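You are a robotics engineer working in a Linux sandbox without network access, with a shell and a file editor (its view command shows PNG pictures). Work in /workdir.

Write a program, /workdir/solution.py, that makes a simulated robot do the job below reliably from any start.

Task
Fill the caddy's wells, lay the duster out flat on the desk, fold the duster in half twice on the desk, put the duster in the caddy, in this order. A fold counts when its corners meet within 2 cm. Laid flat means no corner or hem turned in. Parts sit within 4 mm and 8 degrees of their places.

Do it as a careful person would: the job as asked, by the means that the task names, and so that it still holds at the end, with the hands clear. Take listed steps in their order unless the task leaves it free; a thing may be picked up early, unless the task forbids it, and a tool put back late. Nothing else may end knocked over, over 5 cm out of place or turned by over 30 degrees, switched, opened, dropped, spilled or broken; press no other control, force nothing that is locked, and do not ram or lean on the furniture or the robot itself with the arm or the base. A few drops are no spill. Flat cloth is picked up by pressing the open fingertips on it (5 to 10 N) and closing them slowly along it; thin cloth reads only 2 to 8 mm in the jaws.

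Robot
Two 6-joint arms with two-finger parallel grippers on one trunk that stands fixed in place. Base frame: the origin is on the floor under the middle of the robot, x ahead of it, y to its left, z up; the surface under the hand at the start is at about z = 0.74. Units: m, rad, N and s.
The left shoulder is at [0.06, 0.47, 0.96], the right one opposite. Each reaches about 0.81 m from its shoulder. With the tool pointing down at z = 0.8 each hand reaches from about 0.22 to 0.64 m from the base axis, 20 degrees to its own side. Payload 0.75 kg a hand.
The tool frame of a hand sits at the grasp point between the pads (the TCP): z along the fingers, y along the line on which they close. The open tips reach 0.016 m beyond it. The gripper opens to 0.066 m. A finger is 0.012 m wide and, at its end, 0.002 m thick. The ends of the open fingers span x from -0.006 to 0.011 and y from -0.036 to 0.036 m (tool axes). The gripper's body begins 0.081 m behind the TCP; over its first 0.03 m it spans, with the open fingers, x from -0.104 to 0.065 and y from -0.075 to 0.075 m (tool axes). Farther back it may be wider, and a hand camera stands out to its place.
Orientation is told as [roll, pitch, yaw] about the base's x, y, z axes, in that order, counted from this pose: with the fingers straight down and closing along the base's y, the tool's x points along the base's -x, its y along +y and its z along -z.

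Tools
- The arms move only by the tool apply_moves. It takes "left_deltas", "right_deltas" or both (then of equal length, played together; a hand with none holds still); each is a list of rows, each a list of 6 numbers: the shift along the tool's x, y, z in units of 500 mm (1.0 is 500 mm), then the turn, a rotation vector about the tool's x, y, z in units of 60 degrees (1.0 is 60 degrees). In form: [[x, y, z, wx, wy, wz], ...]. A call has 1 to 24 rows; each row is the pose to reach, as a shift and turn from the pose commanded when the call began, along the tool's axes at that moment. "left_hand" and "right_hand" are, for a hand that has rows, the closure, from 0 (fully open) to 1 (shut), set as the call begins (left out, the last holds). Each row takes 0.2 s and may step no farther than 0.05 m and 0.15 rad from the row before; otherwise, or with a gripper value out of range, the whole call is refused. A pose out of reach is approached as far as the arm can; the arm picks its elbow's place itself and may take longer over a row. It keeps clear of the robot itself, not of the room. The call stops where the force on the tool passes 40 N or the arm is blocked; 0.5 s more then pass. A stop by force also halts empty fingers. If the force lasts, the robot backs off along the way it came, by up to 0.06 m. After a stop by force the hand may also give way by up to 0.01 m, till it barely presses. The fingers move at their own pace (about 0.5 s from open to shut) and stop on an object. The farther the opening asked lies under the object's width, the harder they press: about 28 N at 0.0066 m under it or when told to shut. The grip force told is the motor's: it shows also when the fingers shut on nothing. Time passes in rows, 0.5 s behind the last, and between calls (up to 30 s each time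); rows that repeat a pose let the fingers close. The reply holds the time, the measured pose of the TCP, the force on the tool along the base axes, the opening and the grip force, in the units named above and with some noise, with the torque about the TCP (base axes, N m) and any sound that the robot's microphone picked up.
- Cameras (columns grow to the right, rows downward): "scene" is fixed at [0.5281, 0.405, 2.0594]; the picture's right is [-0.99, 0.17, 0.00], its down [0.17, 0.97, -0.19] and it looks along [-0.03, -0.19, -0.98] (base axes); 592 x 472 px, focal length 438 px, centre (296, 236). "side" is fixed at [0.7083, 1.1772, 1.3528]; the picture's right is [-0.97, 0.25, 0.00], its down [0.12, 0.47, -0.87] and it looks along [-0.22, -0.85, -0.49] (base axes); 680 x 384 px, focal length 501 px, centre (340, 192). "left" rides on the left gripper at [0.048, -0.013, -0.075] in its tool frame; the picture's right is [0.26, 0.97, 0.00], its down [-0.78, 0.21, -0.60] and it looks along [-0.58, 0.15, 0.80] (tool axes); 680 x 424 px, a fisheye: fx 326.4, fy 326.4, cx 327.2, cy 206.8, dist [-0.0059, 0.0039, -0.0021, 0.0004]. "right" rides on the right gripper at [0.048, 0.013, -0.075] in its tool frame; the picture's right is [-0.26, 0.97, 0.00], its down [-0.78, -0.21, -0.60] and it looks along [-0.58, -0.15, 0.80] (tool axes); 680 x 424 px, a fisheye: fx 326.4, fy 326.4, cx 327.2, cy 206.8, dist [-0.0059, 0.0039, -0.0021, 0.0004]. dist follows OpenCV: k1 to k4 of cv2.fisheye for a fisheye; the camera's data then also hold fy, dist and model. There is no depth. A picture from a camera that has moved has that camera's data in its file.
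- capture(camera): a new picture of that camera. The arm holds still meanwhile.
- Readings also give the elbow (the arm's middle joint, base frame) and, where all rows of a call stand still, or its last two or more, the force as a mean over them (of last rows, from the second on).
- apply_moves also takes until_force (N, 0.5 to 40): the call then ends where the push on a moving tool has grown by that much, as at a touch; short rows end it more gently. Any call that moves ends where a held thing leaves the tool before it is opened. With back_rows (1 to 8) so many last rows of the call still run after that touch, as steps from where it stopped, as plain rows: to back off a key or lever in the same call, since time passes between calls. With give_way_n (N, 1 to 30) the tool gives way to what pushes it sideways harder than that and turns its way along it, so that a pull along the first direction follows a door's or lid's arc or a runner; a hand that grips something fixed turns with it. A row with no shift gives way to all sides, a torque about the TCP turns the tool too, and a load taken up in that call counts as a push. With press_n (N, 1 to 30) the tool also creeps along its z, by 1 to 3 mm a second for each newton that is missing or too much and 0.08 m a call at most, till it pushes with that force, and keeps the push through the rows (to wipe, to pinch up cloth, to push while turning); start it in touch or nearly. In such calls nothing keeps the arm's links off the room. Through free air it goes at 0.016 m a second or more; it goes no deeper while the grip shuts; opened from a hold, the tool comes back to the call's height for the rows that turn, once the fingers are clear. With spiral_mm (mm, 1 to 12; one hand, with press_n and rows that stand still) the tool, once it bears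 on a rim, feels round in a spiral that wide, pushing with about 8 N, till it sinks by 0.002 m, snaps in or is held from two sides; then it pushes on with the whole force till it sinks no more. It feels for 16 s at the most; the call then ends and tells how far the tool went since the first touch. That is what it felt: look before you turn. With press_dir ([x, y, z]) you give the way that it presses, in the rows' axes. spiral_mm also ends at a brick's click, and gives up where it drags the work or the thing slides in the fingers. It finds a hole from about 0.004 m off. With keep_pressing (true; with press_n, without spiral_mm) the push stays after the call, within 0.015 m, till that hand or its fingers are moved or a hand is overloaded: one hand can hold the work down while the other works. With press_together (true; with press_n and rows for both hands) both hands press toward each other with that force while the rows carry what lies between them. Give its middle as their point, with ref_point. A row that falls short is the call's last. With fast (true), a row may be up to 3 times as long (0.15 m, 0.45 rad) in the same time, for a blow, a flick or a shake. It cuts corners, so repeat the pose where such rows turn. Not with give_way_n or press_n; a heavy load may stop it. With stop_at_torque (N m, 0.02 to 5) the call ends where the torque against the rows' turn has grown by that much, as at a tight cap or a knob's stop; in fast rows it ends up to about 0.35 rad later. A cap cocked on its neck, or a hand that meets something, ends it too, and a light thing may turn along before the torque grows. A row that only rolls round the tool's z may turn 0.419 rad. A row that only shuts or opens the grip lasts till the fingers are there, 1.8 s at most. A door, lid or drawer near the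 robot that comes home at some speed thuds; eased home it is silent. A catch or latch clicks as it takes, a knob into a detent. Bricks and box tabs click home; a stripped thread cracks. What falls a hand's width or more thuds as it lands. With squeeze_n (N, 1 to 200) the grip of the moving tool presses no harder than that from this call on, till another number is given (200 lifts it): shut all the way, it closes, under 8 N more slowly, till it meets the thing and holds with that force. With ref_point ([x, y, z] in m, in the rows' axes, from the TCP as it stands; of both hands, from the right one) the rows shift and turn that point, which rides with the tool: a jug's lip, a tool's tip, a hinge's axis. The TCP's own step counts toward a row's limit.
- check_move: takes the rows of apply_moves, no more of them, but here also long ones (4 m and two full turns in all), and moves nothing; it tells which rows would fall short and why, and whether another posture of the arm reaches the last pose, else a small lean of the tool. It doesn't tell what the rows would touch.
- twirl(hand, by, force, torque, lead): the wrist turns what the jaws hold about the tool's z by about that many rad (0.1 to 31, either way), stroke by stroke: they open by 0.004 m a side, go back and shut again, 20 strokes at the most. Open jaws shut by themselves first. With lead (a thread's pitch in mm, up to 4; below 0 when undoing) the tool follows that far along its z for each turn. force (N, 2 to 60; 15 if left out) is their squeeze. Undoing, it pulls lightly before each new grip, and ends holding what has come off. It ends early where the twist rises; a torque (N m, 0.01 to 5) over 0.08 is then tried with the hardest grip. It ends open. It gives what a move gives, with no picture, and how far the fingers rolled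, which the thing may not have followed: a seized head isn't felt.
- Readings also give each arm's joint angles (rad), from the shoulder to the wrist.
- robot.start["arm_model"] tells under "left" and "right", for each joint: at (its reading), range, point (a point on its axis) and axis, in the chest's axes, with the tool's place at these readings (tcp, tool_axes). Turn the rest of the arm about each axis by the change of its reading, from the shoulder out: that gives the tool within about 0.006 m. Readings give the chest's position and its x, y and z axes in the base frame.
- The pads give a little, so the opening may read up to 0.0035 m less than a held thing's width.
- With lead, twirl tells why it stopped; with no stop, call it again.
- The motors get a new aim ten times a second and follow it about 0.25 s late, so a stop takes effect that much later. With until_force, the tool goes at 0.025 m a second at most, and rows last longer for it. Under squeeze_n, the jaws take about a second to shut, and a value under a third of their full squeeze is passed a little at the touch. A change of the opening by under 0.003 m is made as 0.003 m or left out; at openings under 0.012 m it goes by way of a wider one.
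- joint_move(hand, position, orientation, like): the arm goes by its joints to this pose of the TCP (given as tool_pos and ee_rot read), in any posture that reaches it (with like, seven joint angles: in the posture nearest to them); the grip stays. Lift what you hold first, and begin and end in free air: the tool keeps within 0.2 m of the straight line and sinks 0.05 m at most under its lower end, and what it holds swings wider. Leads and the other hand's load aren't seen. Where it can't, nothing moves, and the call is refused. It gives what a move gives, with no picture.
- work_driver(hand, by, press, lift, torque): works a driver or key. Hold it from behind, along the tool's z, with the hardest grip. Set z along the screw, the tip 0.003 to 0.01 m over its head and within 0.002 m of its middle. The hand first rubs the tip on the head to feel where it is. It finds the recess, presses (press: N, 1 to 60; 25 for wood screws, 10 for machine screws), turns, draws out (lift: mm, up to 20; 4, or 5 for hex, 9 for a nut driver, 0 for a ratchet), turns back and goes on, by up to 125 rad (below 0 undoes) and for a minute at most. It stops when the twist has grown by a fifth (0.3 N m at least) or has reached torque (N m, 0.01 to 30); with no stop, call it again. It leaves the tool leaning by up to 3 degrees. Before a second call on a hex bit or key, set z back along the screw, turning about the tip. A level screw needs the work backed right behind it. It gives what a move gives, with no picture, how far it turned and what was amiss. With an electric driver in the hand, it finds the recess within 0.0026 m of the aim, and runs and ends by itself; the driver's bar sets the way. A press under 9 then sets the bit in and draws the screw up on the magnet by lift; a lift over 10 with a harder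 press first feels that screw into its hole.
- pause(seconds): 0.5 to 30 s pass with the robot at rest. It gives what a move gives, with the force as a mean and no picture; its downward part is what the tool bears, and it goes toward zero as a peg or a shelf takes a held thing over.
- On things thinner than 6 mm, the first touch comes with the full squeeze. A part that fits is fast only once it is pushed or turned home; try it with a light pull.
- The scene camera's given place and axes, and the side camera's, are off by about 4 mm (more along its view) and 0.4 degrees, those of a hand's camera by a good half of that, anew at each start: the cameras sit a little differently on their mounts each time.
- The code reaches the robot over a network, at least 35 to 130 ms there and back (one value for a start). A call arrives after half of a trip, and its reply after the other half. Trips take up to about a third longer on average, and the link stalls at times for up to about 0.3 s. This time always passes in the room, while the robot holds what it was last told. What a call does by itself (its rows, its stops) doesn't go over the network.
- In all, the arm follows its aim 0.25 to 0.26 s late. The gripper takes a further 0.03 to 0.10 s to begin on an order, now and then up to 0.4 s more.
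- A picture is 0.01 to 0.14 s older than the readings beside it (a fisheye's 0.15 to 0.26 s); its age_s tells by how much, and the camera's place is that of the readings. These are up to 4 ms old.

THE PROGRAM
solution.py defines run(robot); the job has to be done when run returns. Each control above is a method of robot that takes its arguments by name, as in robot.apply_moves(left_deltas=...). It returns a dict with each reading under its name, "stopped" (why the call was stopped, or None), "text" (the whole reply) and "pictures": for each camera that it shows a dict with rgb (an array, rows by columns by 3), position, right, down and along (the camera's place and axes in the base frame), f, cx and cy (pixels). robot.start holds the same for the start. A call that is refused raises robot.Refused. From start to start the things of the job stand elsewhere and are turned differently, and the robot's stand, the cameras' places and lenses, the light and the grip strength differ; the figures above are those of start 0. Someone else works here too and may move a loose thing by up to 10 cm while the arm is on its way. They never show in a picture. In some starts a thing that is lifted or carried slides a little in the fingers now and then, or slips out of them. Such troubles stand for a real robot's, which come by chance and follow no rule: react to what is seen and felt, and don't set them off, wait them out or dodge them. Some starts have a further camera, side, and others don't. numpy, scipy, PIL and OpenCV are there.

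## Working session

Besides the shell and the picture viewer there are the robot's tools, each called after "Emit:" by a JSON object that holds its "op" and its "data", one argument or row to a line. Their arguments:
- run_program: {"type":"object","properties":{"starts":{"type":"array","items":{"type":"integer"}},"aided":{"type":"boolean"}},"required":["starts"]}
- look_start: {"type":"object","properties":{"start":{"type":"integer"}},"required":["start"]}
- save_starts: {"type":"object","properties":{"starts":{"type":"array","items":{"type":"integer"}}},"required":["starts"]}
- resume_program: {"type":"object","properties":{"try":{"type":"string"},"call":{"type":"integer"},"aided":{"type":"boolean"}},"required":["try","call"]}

Start 0 reads:
t: 0.0
left_tool_pos: [0.3445, 0.0814, 0.9993]
left_ee_rot: [0.012, 0.01, 0.0]
left_force: [0.0, -0.3, 0.2]
left_ft_torque: [0.02, -0.03, 0.0]
left_width: 0.0661
left_grip_force: 0.1
left_joint angles: [0.939, 0.454, 0.0, 1.131, 0.002, 1.573, 0.937]
left_elbow: [0.169, 0.3211, 1.203]
right_tool_pos: [0.4632, -0.2938, 0.9896]
right_ee_rot: [-0.004, 0.01, 0.002]
right_force: [0.3, -0.1, -0.4]
right_ft_torque: [0.03, -0.02, -0.03]
right_width: 0.0661
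right_grip_force: 0.1
right_joint angles: [0.412, 0.298, 0.0, 1.407, 0.002, 1.449, 0.408]
right_elbow: [0.193, -0.4119, 1.2288]
chest position: [-0.0002, 0.0, 0.96]
chest axes: [[1.0, 0.0, 0.0], [0.0, 1.0, 0.0], [0.0, 0.0, 1.0]]
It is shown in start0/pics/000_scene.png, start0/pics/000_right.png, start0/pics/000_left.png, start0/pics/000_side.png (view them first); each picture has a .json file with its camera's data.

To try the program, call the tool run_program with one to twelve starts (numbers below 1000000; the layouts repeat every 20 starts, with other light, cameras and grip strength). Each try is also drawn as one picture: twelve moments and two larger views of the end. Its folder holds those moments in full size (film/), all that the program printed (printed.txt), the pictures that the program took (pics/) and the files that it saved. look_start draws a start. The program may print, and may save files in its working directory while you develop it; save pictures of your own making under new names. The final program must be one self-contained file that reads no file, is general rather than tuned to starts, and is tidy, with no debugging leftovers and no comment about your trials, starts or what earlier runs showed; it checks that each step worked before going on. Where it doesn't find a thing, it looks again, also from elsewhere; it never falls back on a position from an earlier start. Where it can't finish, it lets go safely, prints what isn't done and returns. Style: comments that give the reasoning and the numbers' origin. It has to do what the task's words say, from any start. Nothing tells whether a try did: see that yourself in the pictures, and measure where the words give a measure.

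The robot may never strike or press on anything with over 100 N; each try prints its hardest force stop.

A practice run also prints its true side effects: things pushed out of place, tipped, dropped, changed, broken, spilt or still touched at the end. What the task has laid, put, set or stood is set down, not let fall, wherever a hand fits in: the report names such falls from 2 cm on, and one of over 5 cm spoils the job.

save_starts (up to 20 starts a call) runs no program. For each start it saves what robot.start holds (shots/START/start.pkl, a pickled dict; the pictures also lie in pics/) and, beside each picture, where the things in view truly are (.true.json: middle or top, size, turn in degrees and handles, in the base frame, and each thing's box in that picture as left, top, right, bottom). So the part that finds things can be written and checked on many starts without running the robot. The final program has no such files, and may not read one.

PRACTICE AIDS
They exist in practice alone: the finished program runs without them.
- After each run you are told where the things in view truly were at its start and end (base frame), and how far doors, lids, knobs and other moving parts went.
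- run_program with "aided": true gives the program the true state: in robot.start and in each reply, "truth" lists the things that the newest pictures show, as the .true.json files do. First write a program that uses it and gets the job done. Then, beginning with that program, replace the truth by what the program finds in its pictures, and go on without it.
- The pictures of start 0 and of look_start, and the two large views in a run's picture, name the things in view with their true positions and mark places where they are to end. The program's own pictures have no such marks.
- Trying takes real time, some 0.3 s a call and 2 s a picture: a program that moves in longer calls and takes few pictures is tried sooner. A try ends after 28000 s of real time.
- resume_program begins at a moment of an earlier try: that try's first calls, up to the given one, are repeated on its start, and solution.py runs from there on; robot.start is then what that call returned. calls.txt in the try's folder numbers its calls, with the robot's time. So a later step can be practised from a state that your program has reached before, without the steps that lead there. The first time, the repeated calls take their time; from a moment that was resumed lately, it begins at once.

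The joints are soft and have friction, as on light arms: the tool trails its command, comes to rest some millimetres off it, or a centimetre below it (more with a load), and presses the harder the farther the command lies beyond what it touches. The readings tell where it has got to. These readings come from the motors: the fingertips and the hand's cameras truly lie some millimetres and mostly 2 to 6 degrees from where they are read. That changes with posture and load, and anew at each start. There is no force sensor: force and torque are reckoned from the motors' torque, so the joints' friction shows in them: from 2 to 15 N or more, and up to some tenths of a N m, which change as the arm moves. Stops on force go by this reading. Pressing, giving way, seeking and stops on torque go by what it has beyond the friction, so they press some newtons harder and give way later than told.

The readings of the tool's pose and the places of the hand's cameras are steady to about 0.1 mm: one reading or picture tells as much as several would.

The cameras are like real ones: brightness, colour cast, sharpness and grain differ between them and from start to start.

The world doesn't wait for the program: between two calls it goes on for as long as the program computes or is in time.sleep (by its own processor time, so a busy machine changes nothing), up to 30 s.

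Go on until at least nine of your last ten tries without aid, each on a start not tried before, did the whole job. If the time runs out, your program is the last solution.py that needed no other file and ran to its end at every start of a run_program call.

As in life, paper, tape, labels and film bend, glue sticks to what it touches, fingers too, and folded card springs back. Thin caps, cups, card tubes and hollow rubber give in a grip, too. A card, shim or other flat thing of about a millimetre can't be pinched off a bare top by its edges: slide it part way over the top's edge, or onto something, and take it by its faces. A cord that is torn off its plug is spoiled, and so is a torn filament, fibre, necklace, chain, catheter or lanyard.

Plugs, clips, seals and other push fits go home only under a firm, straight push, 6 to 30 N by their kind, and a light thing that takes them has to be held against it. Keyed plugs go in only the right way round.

```bash
cd /workdir; ls -laR . | head -50; cat start0/pics/*.json; nproc; free -g; python3 -c "import cv2, scipy, numpy; print(cv2.__version__, scipy.__version__, numpy.__version__)"; python3 --version
```

```text
.:
total 16
drwxr-xr-x  4 agent agent 4096 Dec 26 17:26 .
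drwxr-xr-x 22 root  root  4096 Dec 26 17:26 ..
drwxr-xr-x  2 agent agent 4096 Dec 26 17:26 pics
drwxr-xr-x  3 agent agent 4096 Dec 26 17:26 start0

./pics:
total 8
drwxr-xr-x 2 agent agent 4096 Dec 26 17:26 .
drwxr-xr-x 4 agent agent 4096 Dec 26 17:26 ..

./start0:
total 12
drwxr-xr-x 3 agent agent 4096 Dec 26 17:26 .
drwxr-xr-x 4 agent agent 4096 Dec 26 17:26 ..
drwxr-xr-x 2 agent agent 4096 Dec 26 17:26 pics

./start0/pics:
total 1348
drwxr-xr-x 2 agent agent   4096 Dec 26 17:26 .
drwxr-xr-x 3 agent agent   4096 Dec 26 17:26 ..
-rw-r--r-- 1 agent agent    273 Jan  1  1970 000_left.json
-rw-r--r-- 1 agent agent 317199 Jan  1  1970 000_left.png
-rw-r--r-- 1 agent agent    277 Jan  1  1970 000_right.json
-rw-r--r-- 1 agent agent 308401 Jan  1  1970 000_right.png
-rw-r--r-- 1 agent agent    197 Jan  1  1970 000_scene.json
-rw-r--r-- 1 agent agent 397466 Jan  1  1970 000_scene.png
-rw-r--r-- 1 agent agent    198 Jan  1  1970 000_side.json
-rw-r--r-- 1 agent agent 322953 Jan  1  1970 000_side.png
{"position": [0.298, 0.0669, 1.074], "right": [-0.2565, 0.9665, 0.0143], "down": [0.7817, 0.1987, 0.5911], "along": [0.5685, 0.1628, -0.8065], "f": 326.4, "cx": 327.2, "cy": 206.8, "fy": 326.4, "dist": [-0.0059, 0.0039, -0.0021, 0.0004], "model": "fisheye", "age_s": 0.256}{"position": [0.416, -0.2819, 1.0646], "right": [0.2533, 0.9673, -0.0065], "down": [0.7823, -0.2009, 0.5897], "along": [0.5691, -0.1545, -0.8076], "f": 326.4, "cx": 327.2, "cy": 206.8, "fy": 326.4, "dist": [-0.0059, 0.0039, -0.0021, 0.0004], "model": "fisheye", "age_s": 0.195}{"position": [0.5281, 0.405, 2.0594], "right": [-0.9857, 0.1687, 0.0], "down": [0.1655, 0.9671, -0.1933], "along": [-0.0326, -0.1905, -0.9811], "f": 438.5, "cx": 296.0, "cy": 236.0, "age_s": 0.021}{"position": [0.7083, 1.1772, 1.3528], "right":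 [-0.9686, 0.2484, 0.0], "down": [0.1206, 0.4701, -0.8743], "along": [-0.2172, -0.8469, -0.4853], "f": 501.4, "cx": 340.0, "cy": 192.0, "age_s": 0.049}2
               total        used        free      shared  buff/cache   available
Mem:               3           0           3           0           0           3
Swap:              0           0           0
4.12.0 1.16.1 2.3.5
Python 3.13.15
```

View /workdir/start0/pics/000_scene.png

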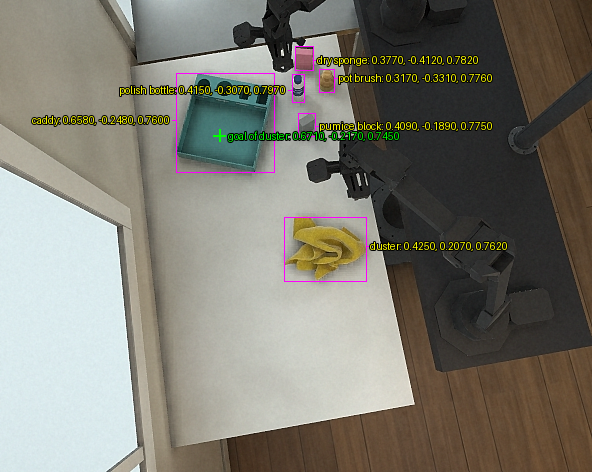

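View /workdir/start0/pics/000_right.png

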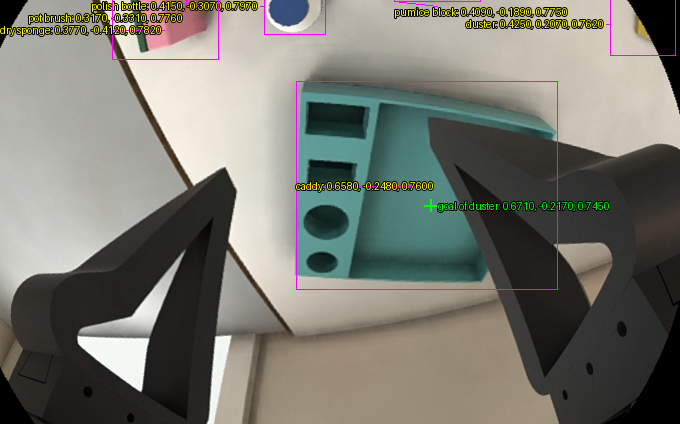

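View /workdir/start0/pics/000_left.png

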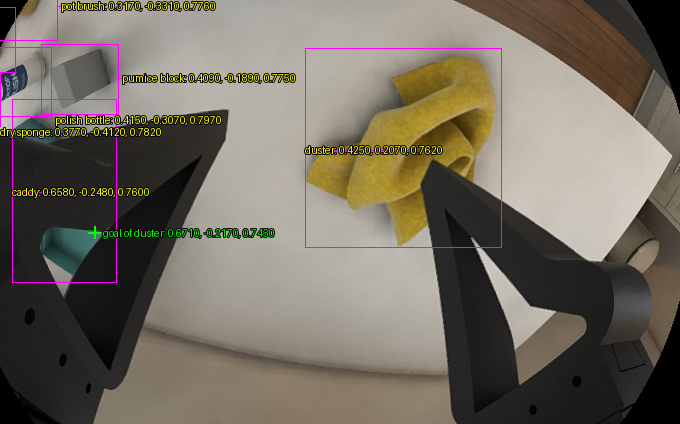

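View /workdir/start0/pics/000_side.png

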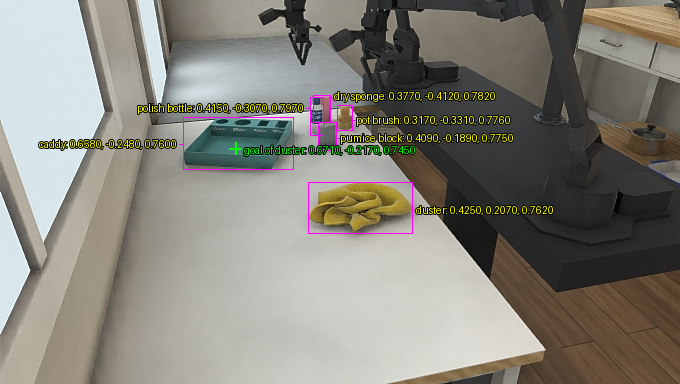

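Emit:
{"op": "save_starts", "data": {
  "starts": [0,1,2,3,4,5,6,7,8,9,10,11,12,13,14,15,16,17,18,19]
}}

```text
shots/0: start.pkl, pics/000_scene.true.json, pics/000_right.true.json, pics/000_left.true.json, pics/000_side.true.json
shots/1: start.pkl, pics/000_scene.true.json, pics/000_right.true.json, pics/000_left.true.json, pics/000_side.true.json
shots/2: start.pkl, pics/000_scene.true.json, pics/000_right.true.json, pics/000_left.true.json, pics/000_side.true.json
shots/3: start.pkl, pics/000_scene.true.json, pics/000_right.true.json, pics/000_left.true.json, pics/000_side.true.json
shots/4: start.pkl, pics/000_scene.true.json, pics/000_right.true.json, pics/000_left.true.json, pics/000_side.true.json
shots/5: start.pkl, pics/000_scene.true.json, pics/000_right.true.json, pics/000_left.true.json, pics/000_side.true.json
shots/6: start.pkl, pics/000_scene.true.json, pics/000_right.true.json, pics/000_left.true.json, pics/000_side.true.json
shots/7: start.pkl, pics/000_scene.true.json, pics/000_right.true.json, pics/000_left.true.json, pics/000_side.true.json
shots/8: start.pkl, pics/000_scene.true.json, pics/000_right.true.json, pics/000_left.true.json, pics/000_side.true.json
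shots/9: start.pkl, pics/000_scene.true.json, pics/000_right.true.json, pics/000_left.true.json, pics/000_side.true.json
shots/10: start.pkl, pics/000_scene.true.json, pics/000_right.true.json, pics/000_left.true.json, pics/000_side.true.json
shots/11: start.pkl, pics/000_scene.true.json, pics/000_right.true.json, pics/000_left.true.json, pics/000_side.true.json
shots/12: start.pkl, pics/000_scene.true.json, pics/000_right.true.json, pics/000_left.true.json, pics/000_side.true.json
shots/13: start.pkl, pics/000_scene.true.json, pics/000_right.true.json, pics/000_left.true.json, pics/000_side.true.json
shots/14: start.pkl, pics/000_scene.true.json, pics/000_right.true.json, pics/000_left.true.json, pics/000_side.true.json
shots/15: start.pkl, pics/000_scene.true.json, pics/000_right.true.json, pics/000_left.true.json, pics/000_side.true.json
shots/16: start.pkl, pics/000_scene.true.json, pics/000_right.true.json, pics/000_left.true.json, pics/000_side.true.json
shots/17: start.pkl, pics/000_scene.true.json, pics/000_right.true.json, pics/000_left.true.json, pics/000_side.true.json
shots/18: start.pkl, pics/000_scene.true.json, pics/000_right.true.json, pics/000_left.true.json, pics/000_side.true.json
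shots/19: start.pkl, pics/000_scene.true.json, pics/000_right.true.json, pics/000_left.true.json, pics/000_side.true.json
```

```bash
cd /workdir; ls shots/0/pics; cat shots/0/pics/000_scene.true.json; echo; python3 -c "
import pickle
s=pickle.load(open('shots/0/start.pkl','rb'))
for k,v in s.items():
    if k=='pictures':
        for c,p in v.items(): print(c,{a:(b if a!='rgb' else b.shape) for a,b in p.items()})
    else: print(k,repr(v))
"
```

```text
000_left.json
000_left.png
000_left.true.json
000_right.json
000_right.png
000_right.true.json
000_scene.json
000_scene.png
000_scene.true.json
000_side.json
000_side.png
000_side.true.json
{"time_s": 0.0, "things": [{"name": "caddy", "centre": [0.658, -0.248, 0.76], "size": [0.25, 0.276, 0.04], "yaw": 158.0, "tilt": 0, "foot_top_z": [0.74, 0.78], "box": [176, 73, 274, 172]}, {"name": "polish bottle", "centre": [0.415, -0.307, 0.797], "size": [0.038, 0.038, 0.114], "yaw": 150.0, "tilt": 0, "foot_top_z": [0.74, 0.854], "box": [292, 74, 304, 102]}, {"name": "pot brush", "centre": [0.317, -0.331, 0.776], "size": [0.05, 0.05, 0.073], "yaw": -156.0, "tilt": 0, "foot_top_z": [0.74, 0.813], "box": [319, 69, 334, 92]}, {"name": "pumice block", "centre": [0.409, -0.189, 0.775], "size": [0.026, 0.046, 0.07], "yaw": -67.0, "tilt": 0, "foot_top_z": [0.74, 0.81], "box": [298, 113, 315, 136]}, {"name": "dry sponge", "centre": [0.377, -0.412, 0.782], "size": [0.03, 0.055, 0.085], "yaw": -104.0, "tilt": 0, "foot_top_z": [0.74, 0.825], "box": [295, 46, 313, 70]}, {"name": "duster", "centre": [0.425, 0.207, 0.762], "corners": [[0.304, 0.208, 0.747], [0.496, 0.093, 0.743], [0.549, 0.235, 0.761], [0.342, 0.258, 0.768]], "top_z": 0.799, "own_corners": [[0.549, 0.235, 0.761], [0.466, 0.282, 0.743], [0.351, 0.147, 0.744], [0.496, 0.093, 0.743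]], "lies_open": 0.28, "box": [284, 217, 366, 281]}, {"name": "desk", "top": [0.599, 0.09, 0.74], "size": [1.18, 0.68], "yaw": 90.0}, {"name": "caddy", "top": [0.671, -0.217, 0.745], "size": [0.238, 0.196], "yaw": 158.0}]}
stopped None
text 't: 0.0\nleft_tool_pos: [0.3445, 0.0814, 0.9993]\nleft_ee_rot: [0.012, 0.01, 0.0]\nleft_force: [0.0, -0.3, 0.2]\nleft_ft_torque: [0.02, -0.03, 0.0]\nleft_width: 0.0661\nleft_grip_force: 0.1\nleft_joint angles: [0.939, 0.454, 0.0, 1.131, 0.002, 1.573, 0.937]\nleft_elbow: [0.169, 0.3211, 1.203]\nright_tool_pos: [0.4632, -0.2938, 0.9896]\nright_ee_rot: [-0.004, 0.01, 0.002]\nright_force: [0.3, -0.1, -0.4]\nright_ft_torque: [0.03, -0.02, -0.03]\nright_width: 0.0661\nright_grip_force: 0.1\nright_joint angles: [0.412, 0.298, 0.0, 1.407, 0.002, 1.449, 0.408]\nright_elbow: [0.193, -0.4119, 1.2288]\nchest position: [-0.0002, 0.0, 0.96]\nchest axes: [[1.0, 0.0, 0.0], [0.0, 1.0, 0.0], [0.0, 0.0, 1.0]]'
t 0.0
left_tool_pos [0.3445, 0.0814, 0.9993]
left_ee_rot [0.012, 0.01, 0.0]
left_force [0.0, -0.3, 0.2]
left_ft_torque [0.02, -0.03, 0.0]
left_width 0.0661
left_grip_force 0.1
left_joint angles [0.939, 0.454, 0.0, 1.131, 0.002, 1.573, 0.937]
left_elbow [0.169, 0.3211, 1.203]
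right_tool_pos [0.4632, -0.2938, 0.9896]
right_ee_rot [-0.004, 0.01, 0.002]
right_force [0.3, -0.1, -0.4]
right_ft_torque [0.03, -0.02, -0.03]
right_width 0.0661
right_grip_force 0.1
right_joint angles [0.412, 0.298, 0.0, 1.407, 0.002, 1.449, 0.408]
right_elbow [0.193, -0.4119, 1.2288]
chest position [-0.0002, 0.0, 0.96]
chest axes [[1.0, 0.0, 0.0], [0.0, 1.0, 0.0], [0.0, 0.0, 1.0]]
scene {'position': array([0.5281, 0.405 , 2.0594]), 'right': array([-0.9857,  0.1687,  0.    ]), 'down': array([ 0.1655,  0.9671, -0.1933]), 'along': array([-0.0326, -0.1905, -0.9811]), 'f': 438.5, 'cx': 296.0, 'cy': 236.0, 'age_s': 0.021, 'rgb': (472, 592, 3)}
right {'position': array([ 0.416 , -0.2819,  1.0646]), 'right': array([ 0.2533,  0.9673, -0.0065]), 'down': array([ 0.7823, -0.2009,  0.5897]), 'along': array([ 0.5691, -0.1545, -0.8076]), 'f': 326.4, 'cx': 327.2, 'cy': 206.8, 'fy': 326.4, 'dist': array([-0.0059,  0.0039, -0.0021,  0.0004]), 'model': 'fisheye', 'age_s': 0.195, 'rgb': (424, 680, 3)}
left {'position': array([0.298 , 0.0669, 1.074 ]), 'right': array([-0.2565,  0.9665,  0.0143]), 'down': array([0.7817, 0.1987, 0.5911]), 'along': array([ 0.5685,  0.1628, -0.8065]), 'f': 326.4, 'cx': 327.2, 'cy': 206.8, 'fy': 326.4, 'dist': array([-0.0059,  0.0039, -0.0021,  0.0004]), 'model': 'fisheye', 'age_s': 0.256, 'rgb': (424, 680, 3)}
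side {'position': array([0.7083, 1.1772, 1.3528]), 'right': array([-0.9686,  0.2484,  0.    ]), 'down': array([ 0.1206,  0.4701, -0.8743]), 'along': array([-0.2172, -0.8469, -0.4853]), 'f': 501.4, 'cx': 340.0, 'cy': 192.0, 'age_s': 0.049, 'rgb': (384, 680, 3)}
arm_model {'left': {'at': [0.93846, 0.45413, 0.0, 1.13132, 0.00175, 1.57272, 0.93724], 'range': [[-3.05433, 3.05433], [-1.81514, 1.22173], [0.0, 0.0], [0.03491, 3.10669], [-3.05433, 3.05433], [-1.8326, 2.19911], [-3.05433, 3.05433]], 'point': [[0.06, 0.47, -0.048], [0.06, 0.47, 0.0], [0.06, 0.47, 0.0], [0.1694, 0.3207, 0.2435], [0.2876, 0.1594, 0.2405], [0.3467, 0.0787, 0.2391], [0.3455, 0.08, 0.1343]], 'axis': [[0.0, 0.0, -1.0], [0.8066, 0.5911, 0.0], [0.0, 0.0, 0.0], [0.8066, 0.5911, 0.0], [-0.591, 0.8065, 0.0147], [0.8066, 0.5911, -0.0017], [0.0112, -0.0125, 0.9999]], 'slides': [False, False, False, False, False, False, False], 'tcp': [0.3446, 0.0812, 0.0394], 'tool_axes': [[-0.9999, 0.0002, 0.0104], [0.0003, 0.9999, 0.0125], [-0.0104, 0.0125, -0.9999]]}, 'right': {'at': [0.41155, 0.29775, 0.0, 1.40726, 0.00105, 1.44827, 0.40841], 'range': [[-3.05433, 3.05433], [-1.81514, 1.22173], [0.0, 0.0], [0.03491, 3.10669], [-3.05433, 3.05433], [-1.8326, 2.19911], [-3.05433, 3.05433]], 'point': [[0.06, -0.47, -0.0481], [0.06, -0.47, 0.0], [0.06, -0.47, 0.0], [0.1928, -0.412, 0.2693], [0.3745, -0.3327, 0.2426], [0.4653, -0.2931, 0.2292], [0.4642, -0.2935, 0.1244]], 'axis': [[0.0, 0.0, 1.0], [-0.4, 0.9165, 0.0], [0.0, 0.0, 0.0], [-0.4, 0.9165, 0.0], [0.9083, 0.3964, -0.1339], [-0.3999, 0.9166, 0.0011], [-0.0112, -0.0037, -0.9999]], 'slides': [False, False, False, False, False, False, False], 'tcp': [0.4632, -0.2938, 0.0294], 'tool_axes': [[-0.9999, -0.0021, 0.0104], [-0.0022, 1.0, -0.0037], [-0.0104, -0.0037, -0.9999]]}}
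```

```bash
cd /workdir; mkdir -p dev; cat > dev/mont.py <<'E'
import sys,cv2,numpy as np
def mont(ims,cols,out=None,scale=1,labels=None):
    h=max(i.shape[0] for i in ims); w=max(i.shape[1] for i in ims)
    rows=(len(ims)+cols-1)//cols
    M=np.zeros((rows*h,cols*w,3),np.uint8)
    for k,i in enumerate(ims):
        i=i.copy()
        if labels: cv2.putText(i,str(labels[k]),(5,20),0,0.6,(0,0,255),2)
        r,c=divmod(k,cols); M[r*h:r*h+i.shape[0],c*w:c*w+i.shape[1]]=i
    if scale!=1: M=cv2.resize(M,None,fx=scale,fy=scale,interpolation=cv2.INTER_AREA if scale<1 else cv2.INTER_CUBIC)
    if out: cv2.imwrite(out,M)
    return M
if __name__=='__main__':
    out=sys.argv[1]; cols=int(sys.argv[2]); sc=float(sys.argv[3]); fs=sys.argv[4:]
    mont([cv2.imread(f) for f in fs],cols,out,sc,labels=[f.split('/')[-1][:-4] for f in fs])
E
python3 - <<'E'
import sys; sys.path.insert(0,'dev')
from mont import *
import pickle
S=[pickle.load(open(f'shots/{i}/start.pkl','rb')) for i in range(20)]
ims=[s['pictures']['scene']['rgb'][:,:,::-1] for s in S]
mont(ims[:9],3,'dev/a.png',1,list(range(9)))
mont(ims[9:],4,'dev/b.png',0.85,list(range(9,20)))
for i,s in enumerate(S):
    p=s['pictures']['scene']
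    print(i,list(s['pictures']),p['rgb'].shape,np.round(p['position'],2),np.round(p['along'],2),p['f'],s['left_tool_pos'],s['right_tool_pos'],s['chest position'] if 'chest position' in s else '')
E
```

```text
0 ['scene', 'right', 'left', 'side'] (472, 592, 3) [0.53 0.4  2.06] [-0.03 -0.19 -0.98] 438.5 [0.3445, 0.0814, 0.9993] [0.4632, -0.2938, 0.9896] [-0.0002, 0.0, 0.96]
1 ['scene', 'right', 'left', 'side'] (472, 592, 3) [ 0.79 -0.1   2.05] [-0.22  0.05 -0.97] 464.0 [0.2644, 0.1203, 1.0827] [0.3295, -0.1279, 1.0196] [0.0002, -0.0001, 0.96]
2 ['scene', 'right', 'left', 'side'] (472, 592, 3) [0.78 0.48 2.02] [-0.29 -0.33 -0.9 ] 488.7 [0.3107, 0.1701, 1.0748] [0.3366, -0.1083, 1.0257] [0.0001, -0.0001, 0.9599]
3 ['scene', 'right', 'left', 'side'] (472, 592, 3) [ 0.83 -0.2   1.98] [-0.33  0.09 -0.94] 365.0 [0.3505, 0.2283, 1.0618] [0.3332, -0.1189, 1.0047] [-0.0, 0.0001, 0.96]
4 ['scene', 'right', 'left', 'side'] (472, 592, 3) [ 0.68 -0.19  2.04] [-0.21  0.07 -0.97] 426.4 [0.3396, 0.0997, 0.9895] [0.323, -0.1448, 1.0587] [-0.0, 0.0001, 0.9601]
5 ['scene', 'right', 'left', 'side'] (472, 592, 3) [0.69 0.21 2.09] [-0.29 -0.15 -0.95] 460.6 [0.3297, 0.1283, 1.0471] [0.2725, -0.0987, 1.0574] [0.0001, -0.0, 0.96]
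6 ['scene', 'right', 'left', 'side'] (472, 592, 3) [0.27 0.34 2.03] [ 0.02 -0.33 -0.94] 328.2 [0.2853, 0.0524, 1.0574] [0.4031, -0.2562, 1.0491] [-0.0001, -0.0, 0.9601]
7 ['scene', 'right', 'left', 'side'] (472, 592, 3) [0.67 0.02 2.11] [-0.09  0.04 -0.99] 430.3 [0.3314, 0.1254, 1.0083] [0.3771, -0.1824, 0.9873] [0.0, -0.0001, 0.9599]
8 ['scene', 'right', 'left', 'side'] (472, 592, 3) [ 0.75 -0.15  2.08] [-0.2  -0.01 -0.98] 396.4 [0.382, 0.1698, 0.9891] [0.3764, -0.1826, 0.9885] [-0.0, -0.0, 0.96]
9 ['scene', 'right', 'left', 'side'] (472, 592, 3) [ 0.66 -0.01  2.11] [-0.19 -0.06 -0.98] 452.1 [0.2824, 0.0684, 1.0876] [0.3148, -0.1627, 1.0835] [-0.0, 0.0001, 0.9599]
10 ['scene', 'right', 'left', 'side'] (472, 592, 3) [0.24 0.24 2.05] [ 0.16 -0.16 -0.97] 393.6 [0.3296, 0.1293, 1.0397] [0.3684, -0.1992, 1.0323] [0.0001, 0.0001, 0.96]
11 ['scene', 'right', 'left', 'side'] (472, 592, 3) [ 0.62 -0.04  2.11] [-0.2  -0.08 -0.98] 470.2 [0.3483, 0.0616, 0.9893] [0.3821, -0.3327, 1.0773] [0.0, -0.0, 0.9599]
12 ['scene', 'right', 'left', 'side'] (472, 592, 3) [0.24 0.2  2.07] [ 0.18 -0.13 -0.97] 426.0 [0.3251, 0.142, 1.0372] [0.3796, -0.1756, 0.9888] [0.0001, -0.0002, 0.96]
13 ['scene', 'right', 'left', 'side'] (472, 592, 3) [ 0.39 -0.02  2.1 ] [ 0.09 -0.   -1.  ] 493.7 [0.346, 0.0772, 1.0188] [0.4245, -0.2696, 1.011] [0.0, 0.0001, 0.9599]
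14 ['scene', 'right', 'left', 'side'] (472, 592, 3) [0.81 0.11 2.09] [-0.26 -0.01 -0.97] 502.5 [0.3564, 0.2193, 1.0739] [0.3284, -0.1317, 1.0558] [-0.0, -0.0, 0.96]
15 ['scene', 'right', 'left', 'side'] (472, 592, 3) [0.81 0.4  2.04] [-0.29 -0.33 -0.9 ] 487.0 [0.2776, 0.0852, 1.0786] [0.3666, -0.2005, 1.0293] [-0.0001, -0.0002, 0.9599]
16 ['scene', 'right', 'left', 'side'] (472, 592, 3) [0.56 0.08 2.09] [-0.06  0.09 -0.99] 346.9 [0.3479, 0.2825, 0.9964] [0.3442, -0.0826, 0.9856] [0.0001, -0.0001, 0.9601]
17 ['scene', 'right', 'left', 'side'] (472, 592, 3) [0.47 0.17 2.1 ] [-0.   -0.07 -1.  ] 433.5 [0.3928, 0.1432, 0.9589] [0.3133, -0.1655, 1.0453] [0.0001, 0.0, 0.96]
18 ['scene', 'right', 'left', 'side'] (472, 592, 3) [0.74 0.29 2.1 ] [-0.22 -0.04 -0.97] 497.6 [0.3609, 0.3357, 1.0633] [0.2884, -0.0296, 1.0391] [0.0001, -0.0002, 0.9602]
19 ['scene', 'right', 'left', 'side'] (472, 592, 3) [0.59 0.04 2.09] [-0.17  0.02 -0.98] 385.2 [0.3183, 0.1548, 1.0381] [0.3399, -0.0988, 1.0118] [0.0, -0.0001, 0.9599]
```

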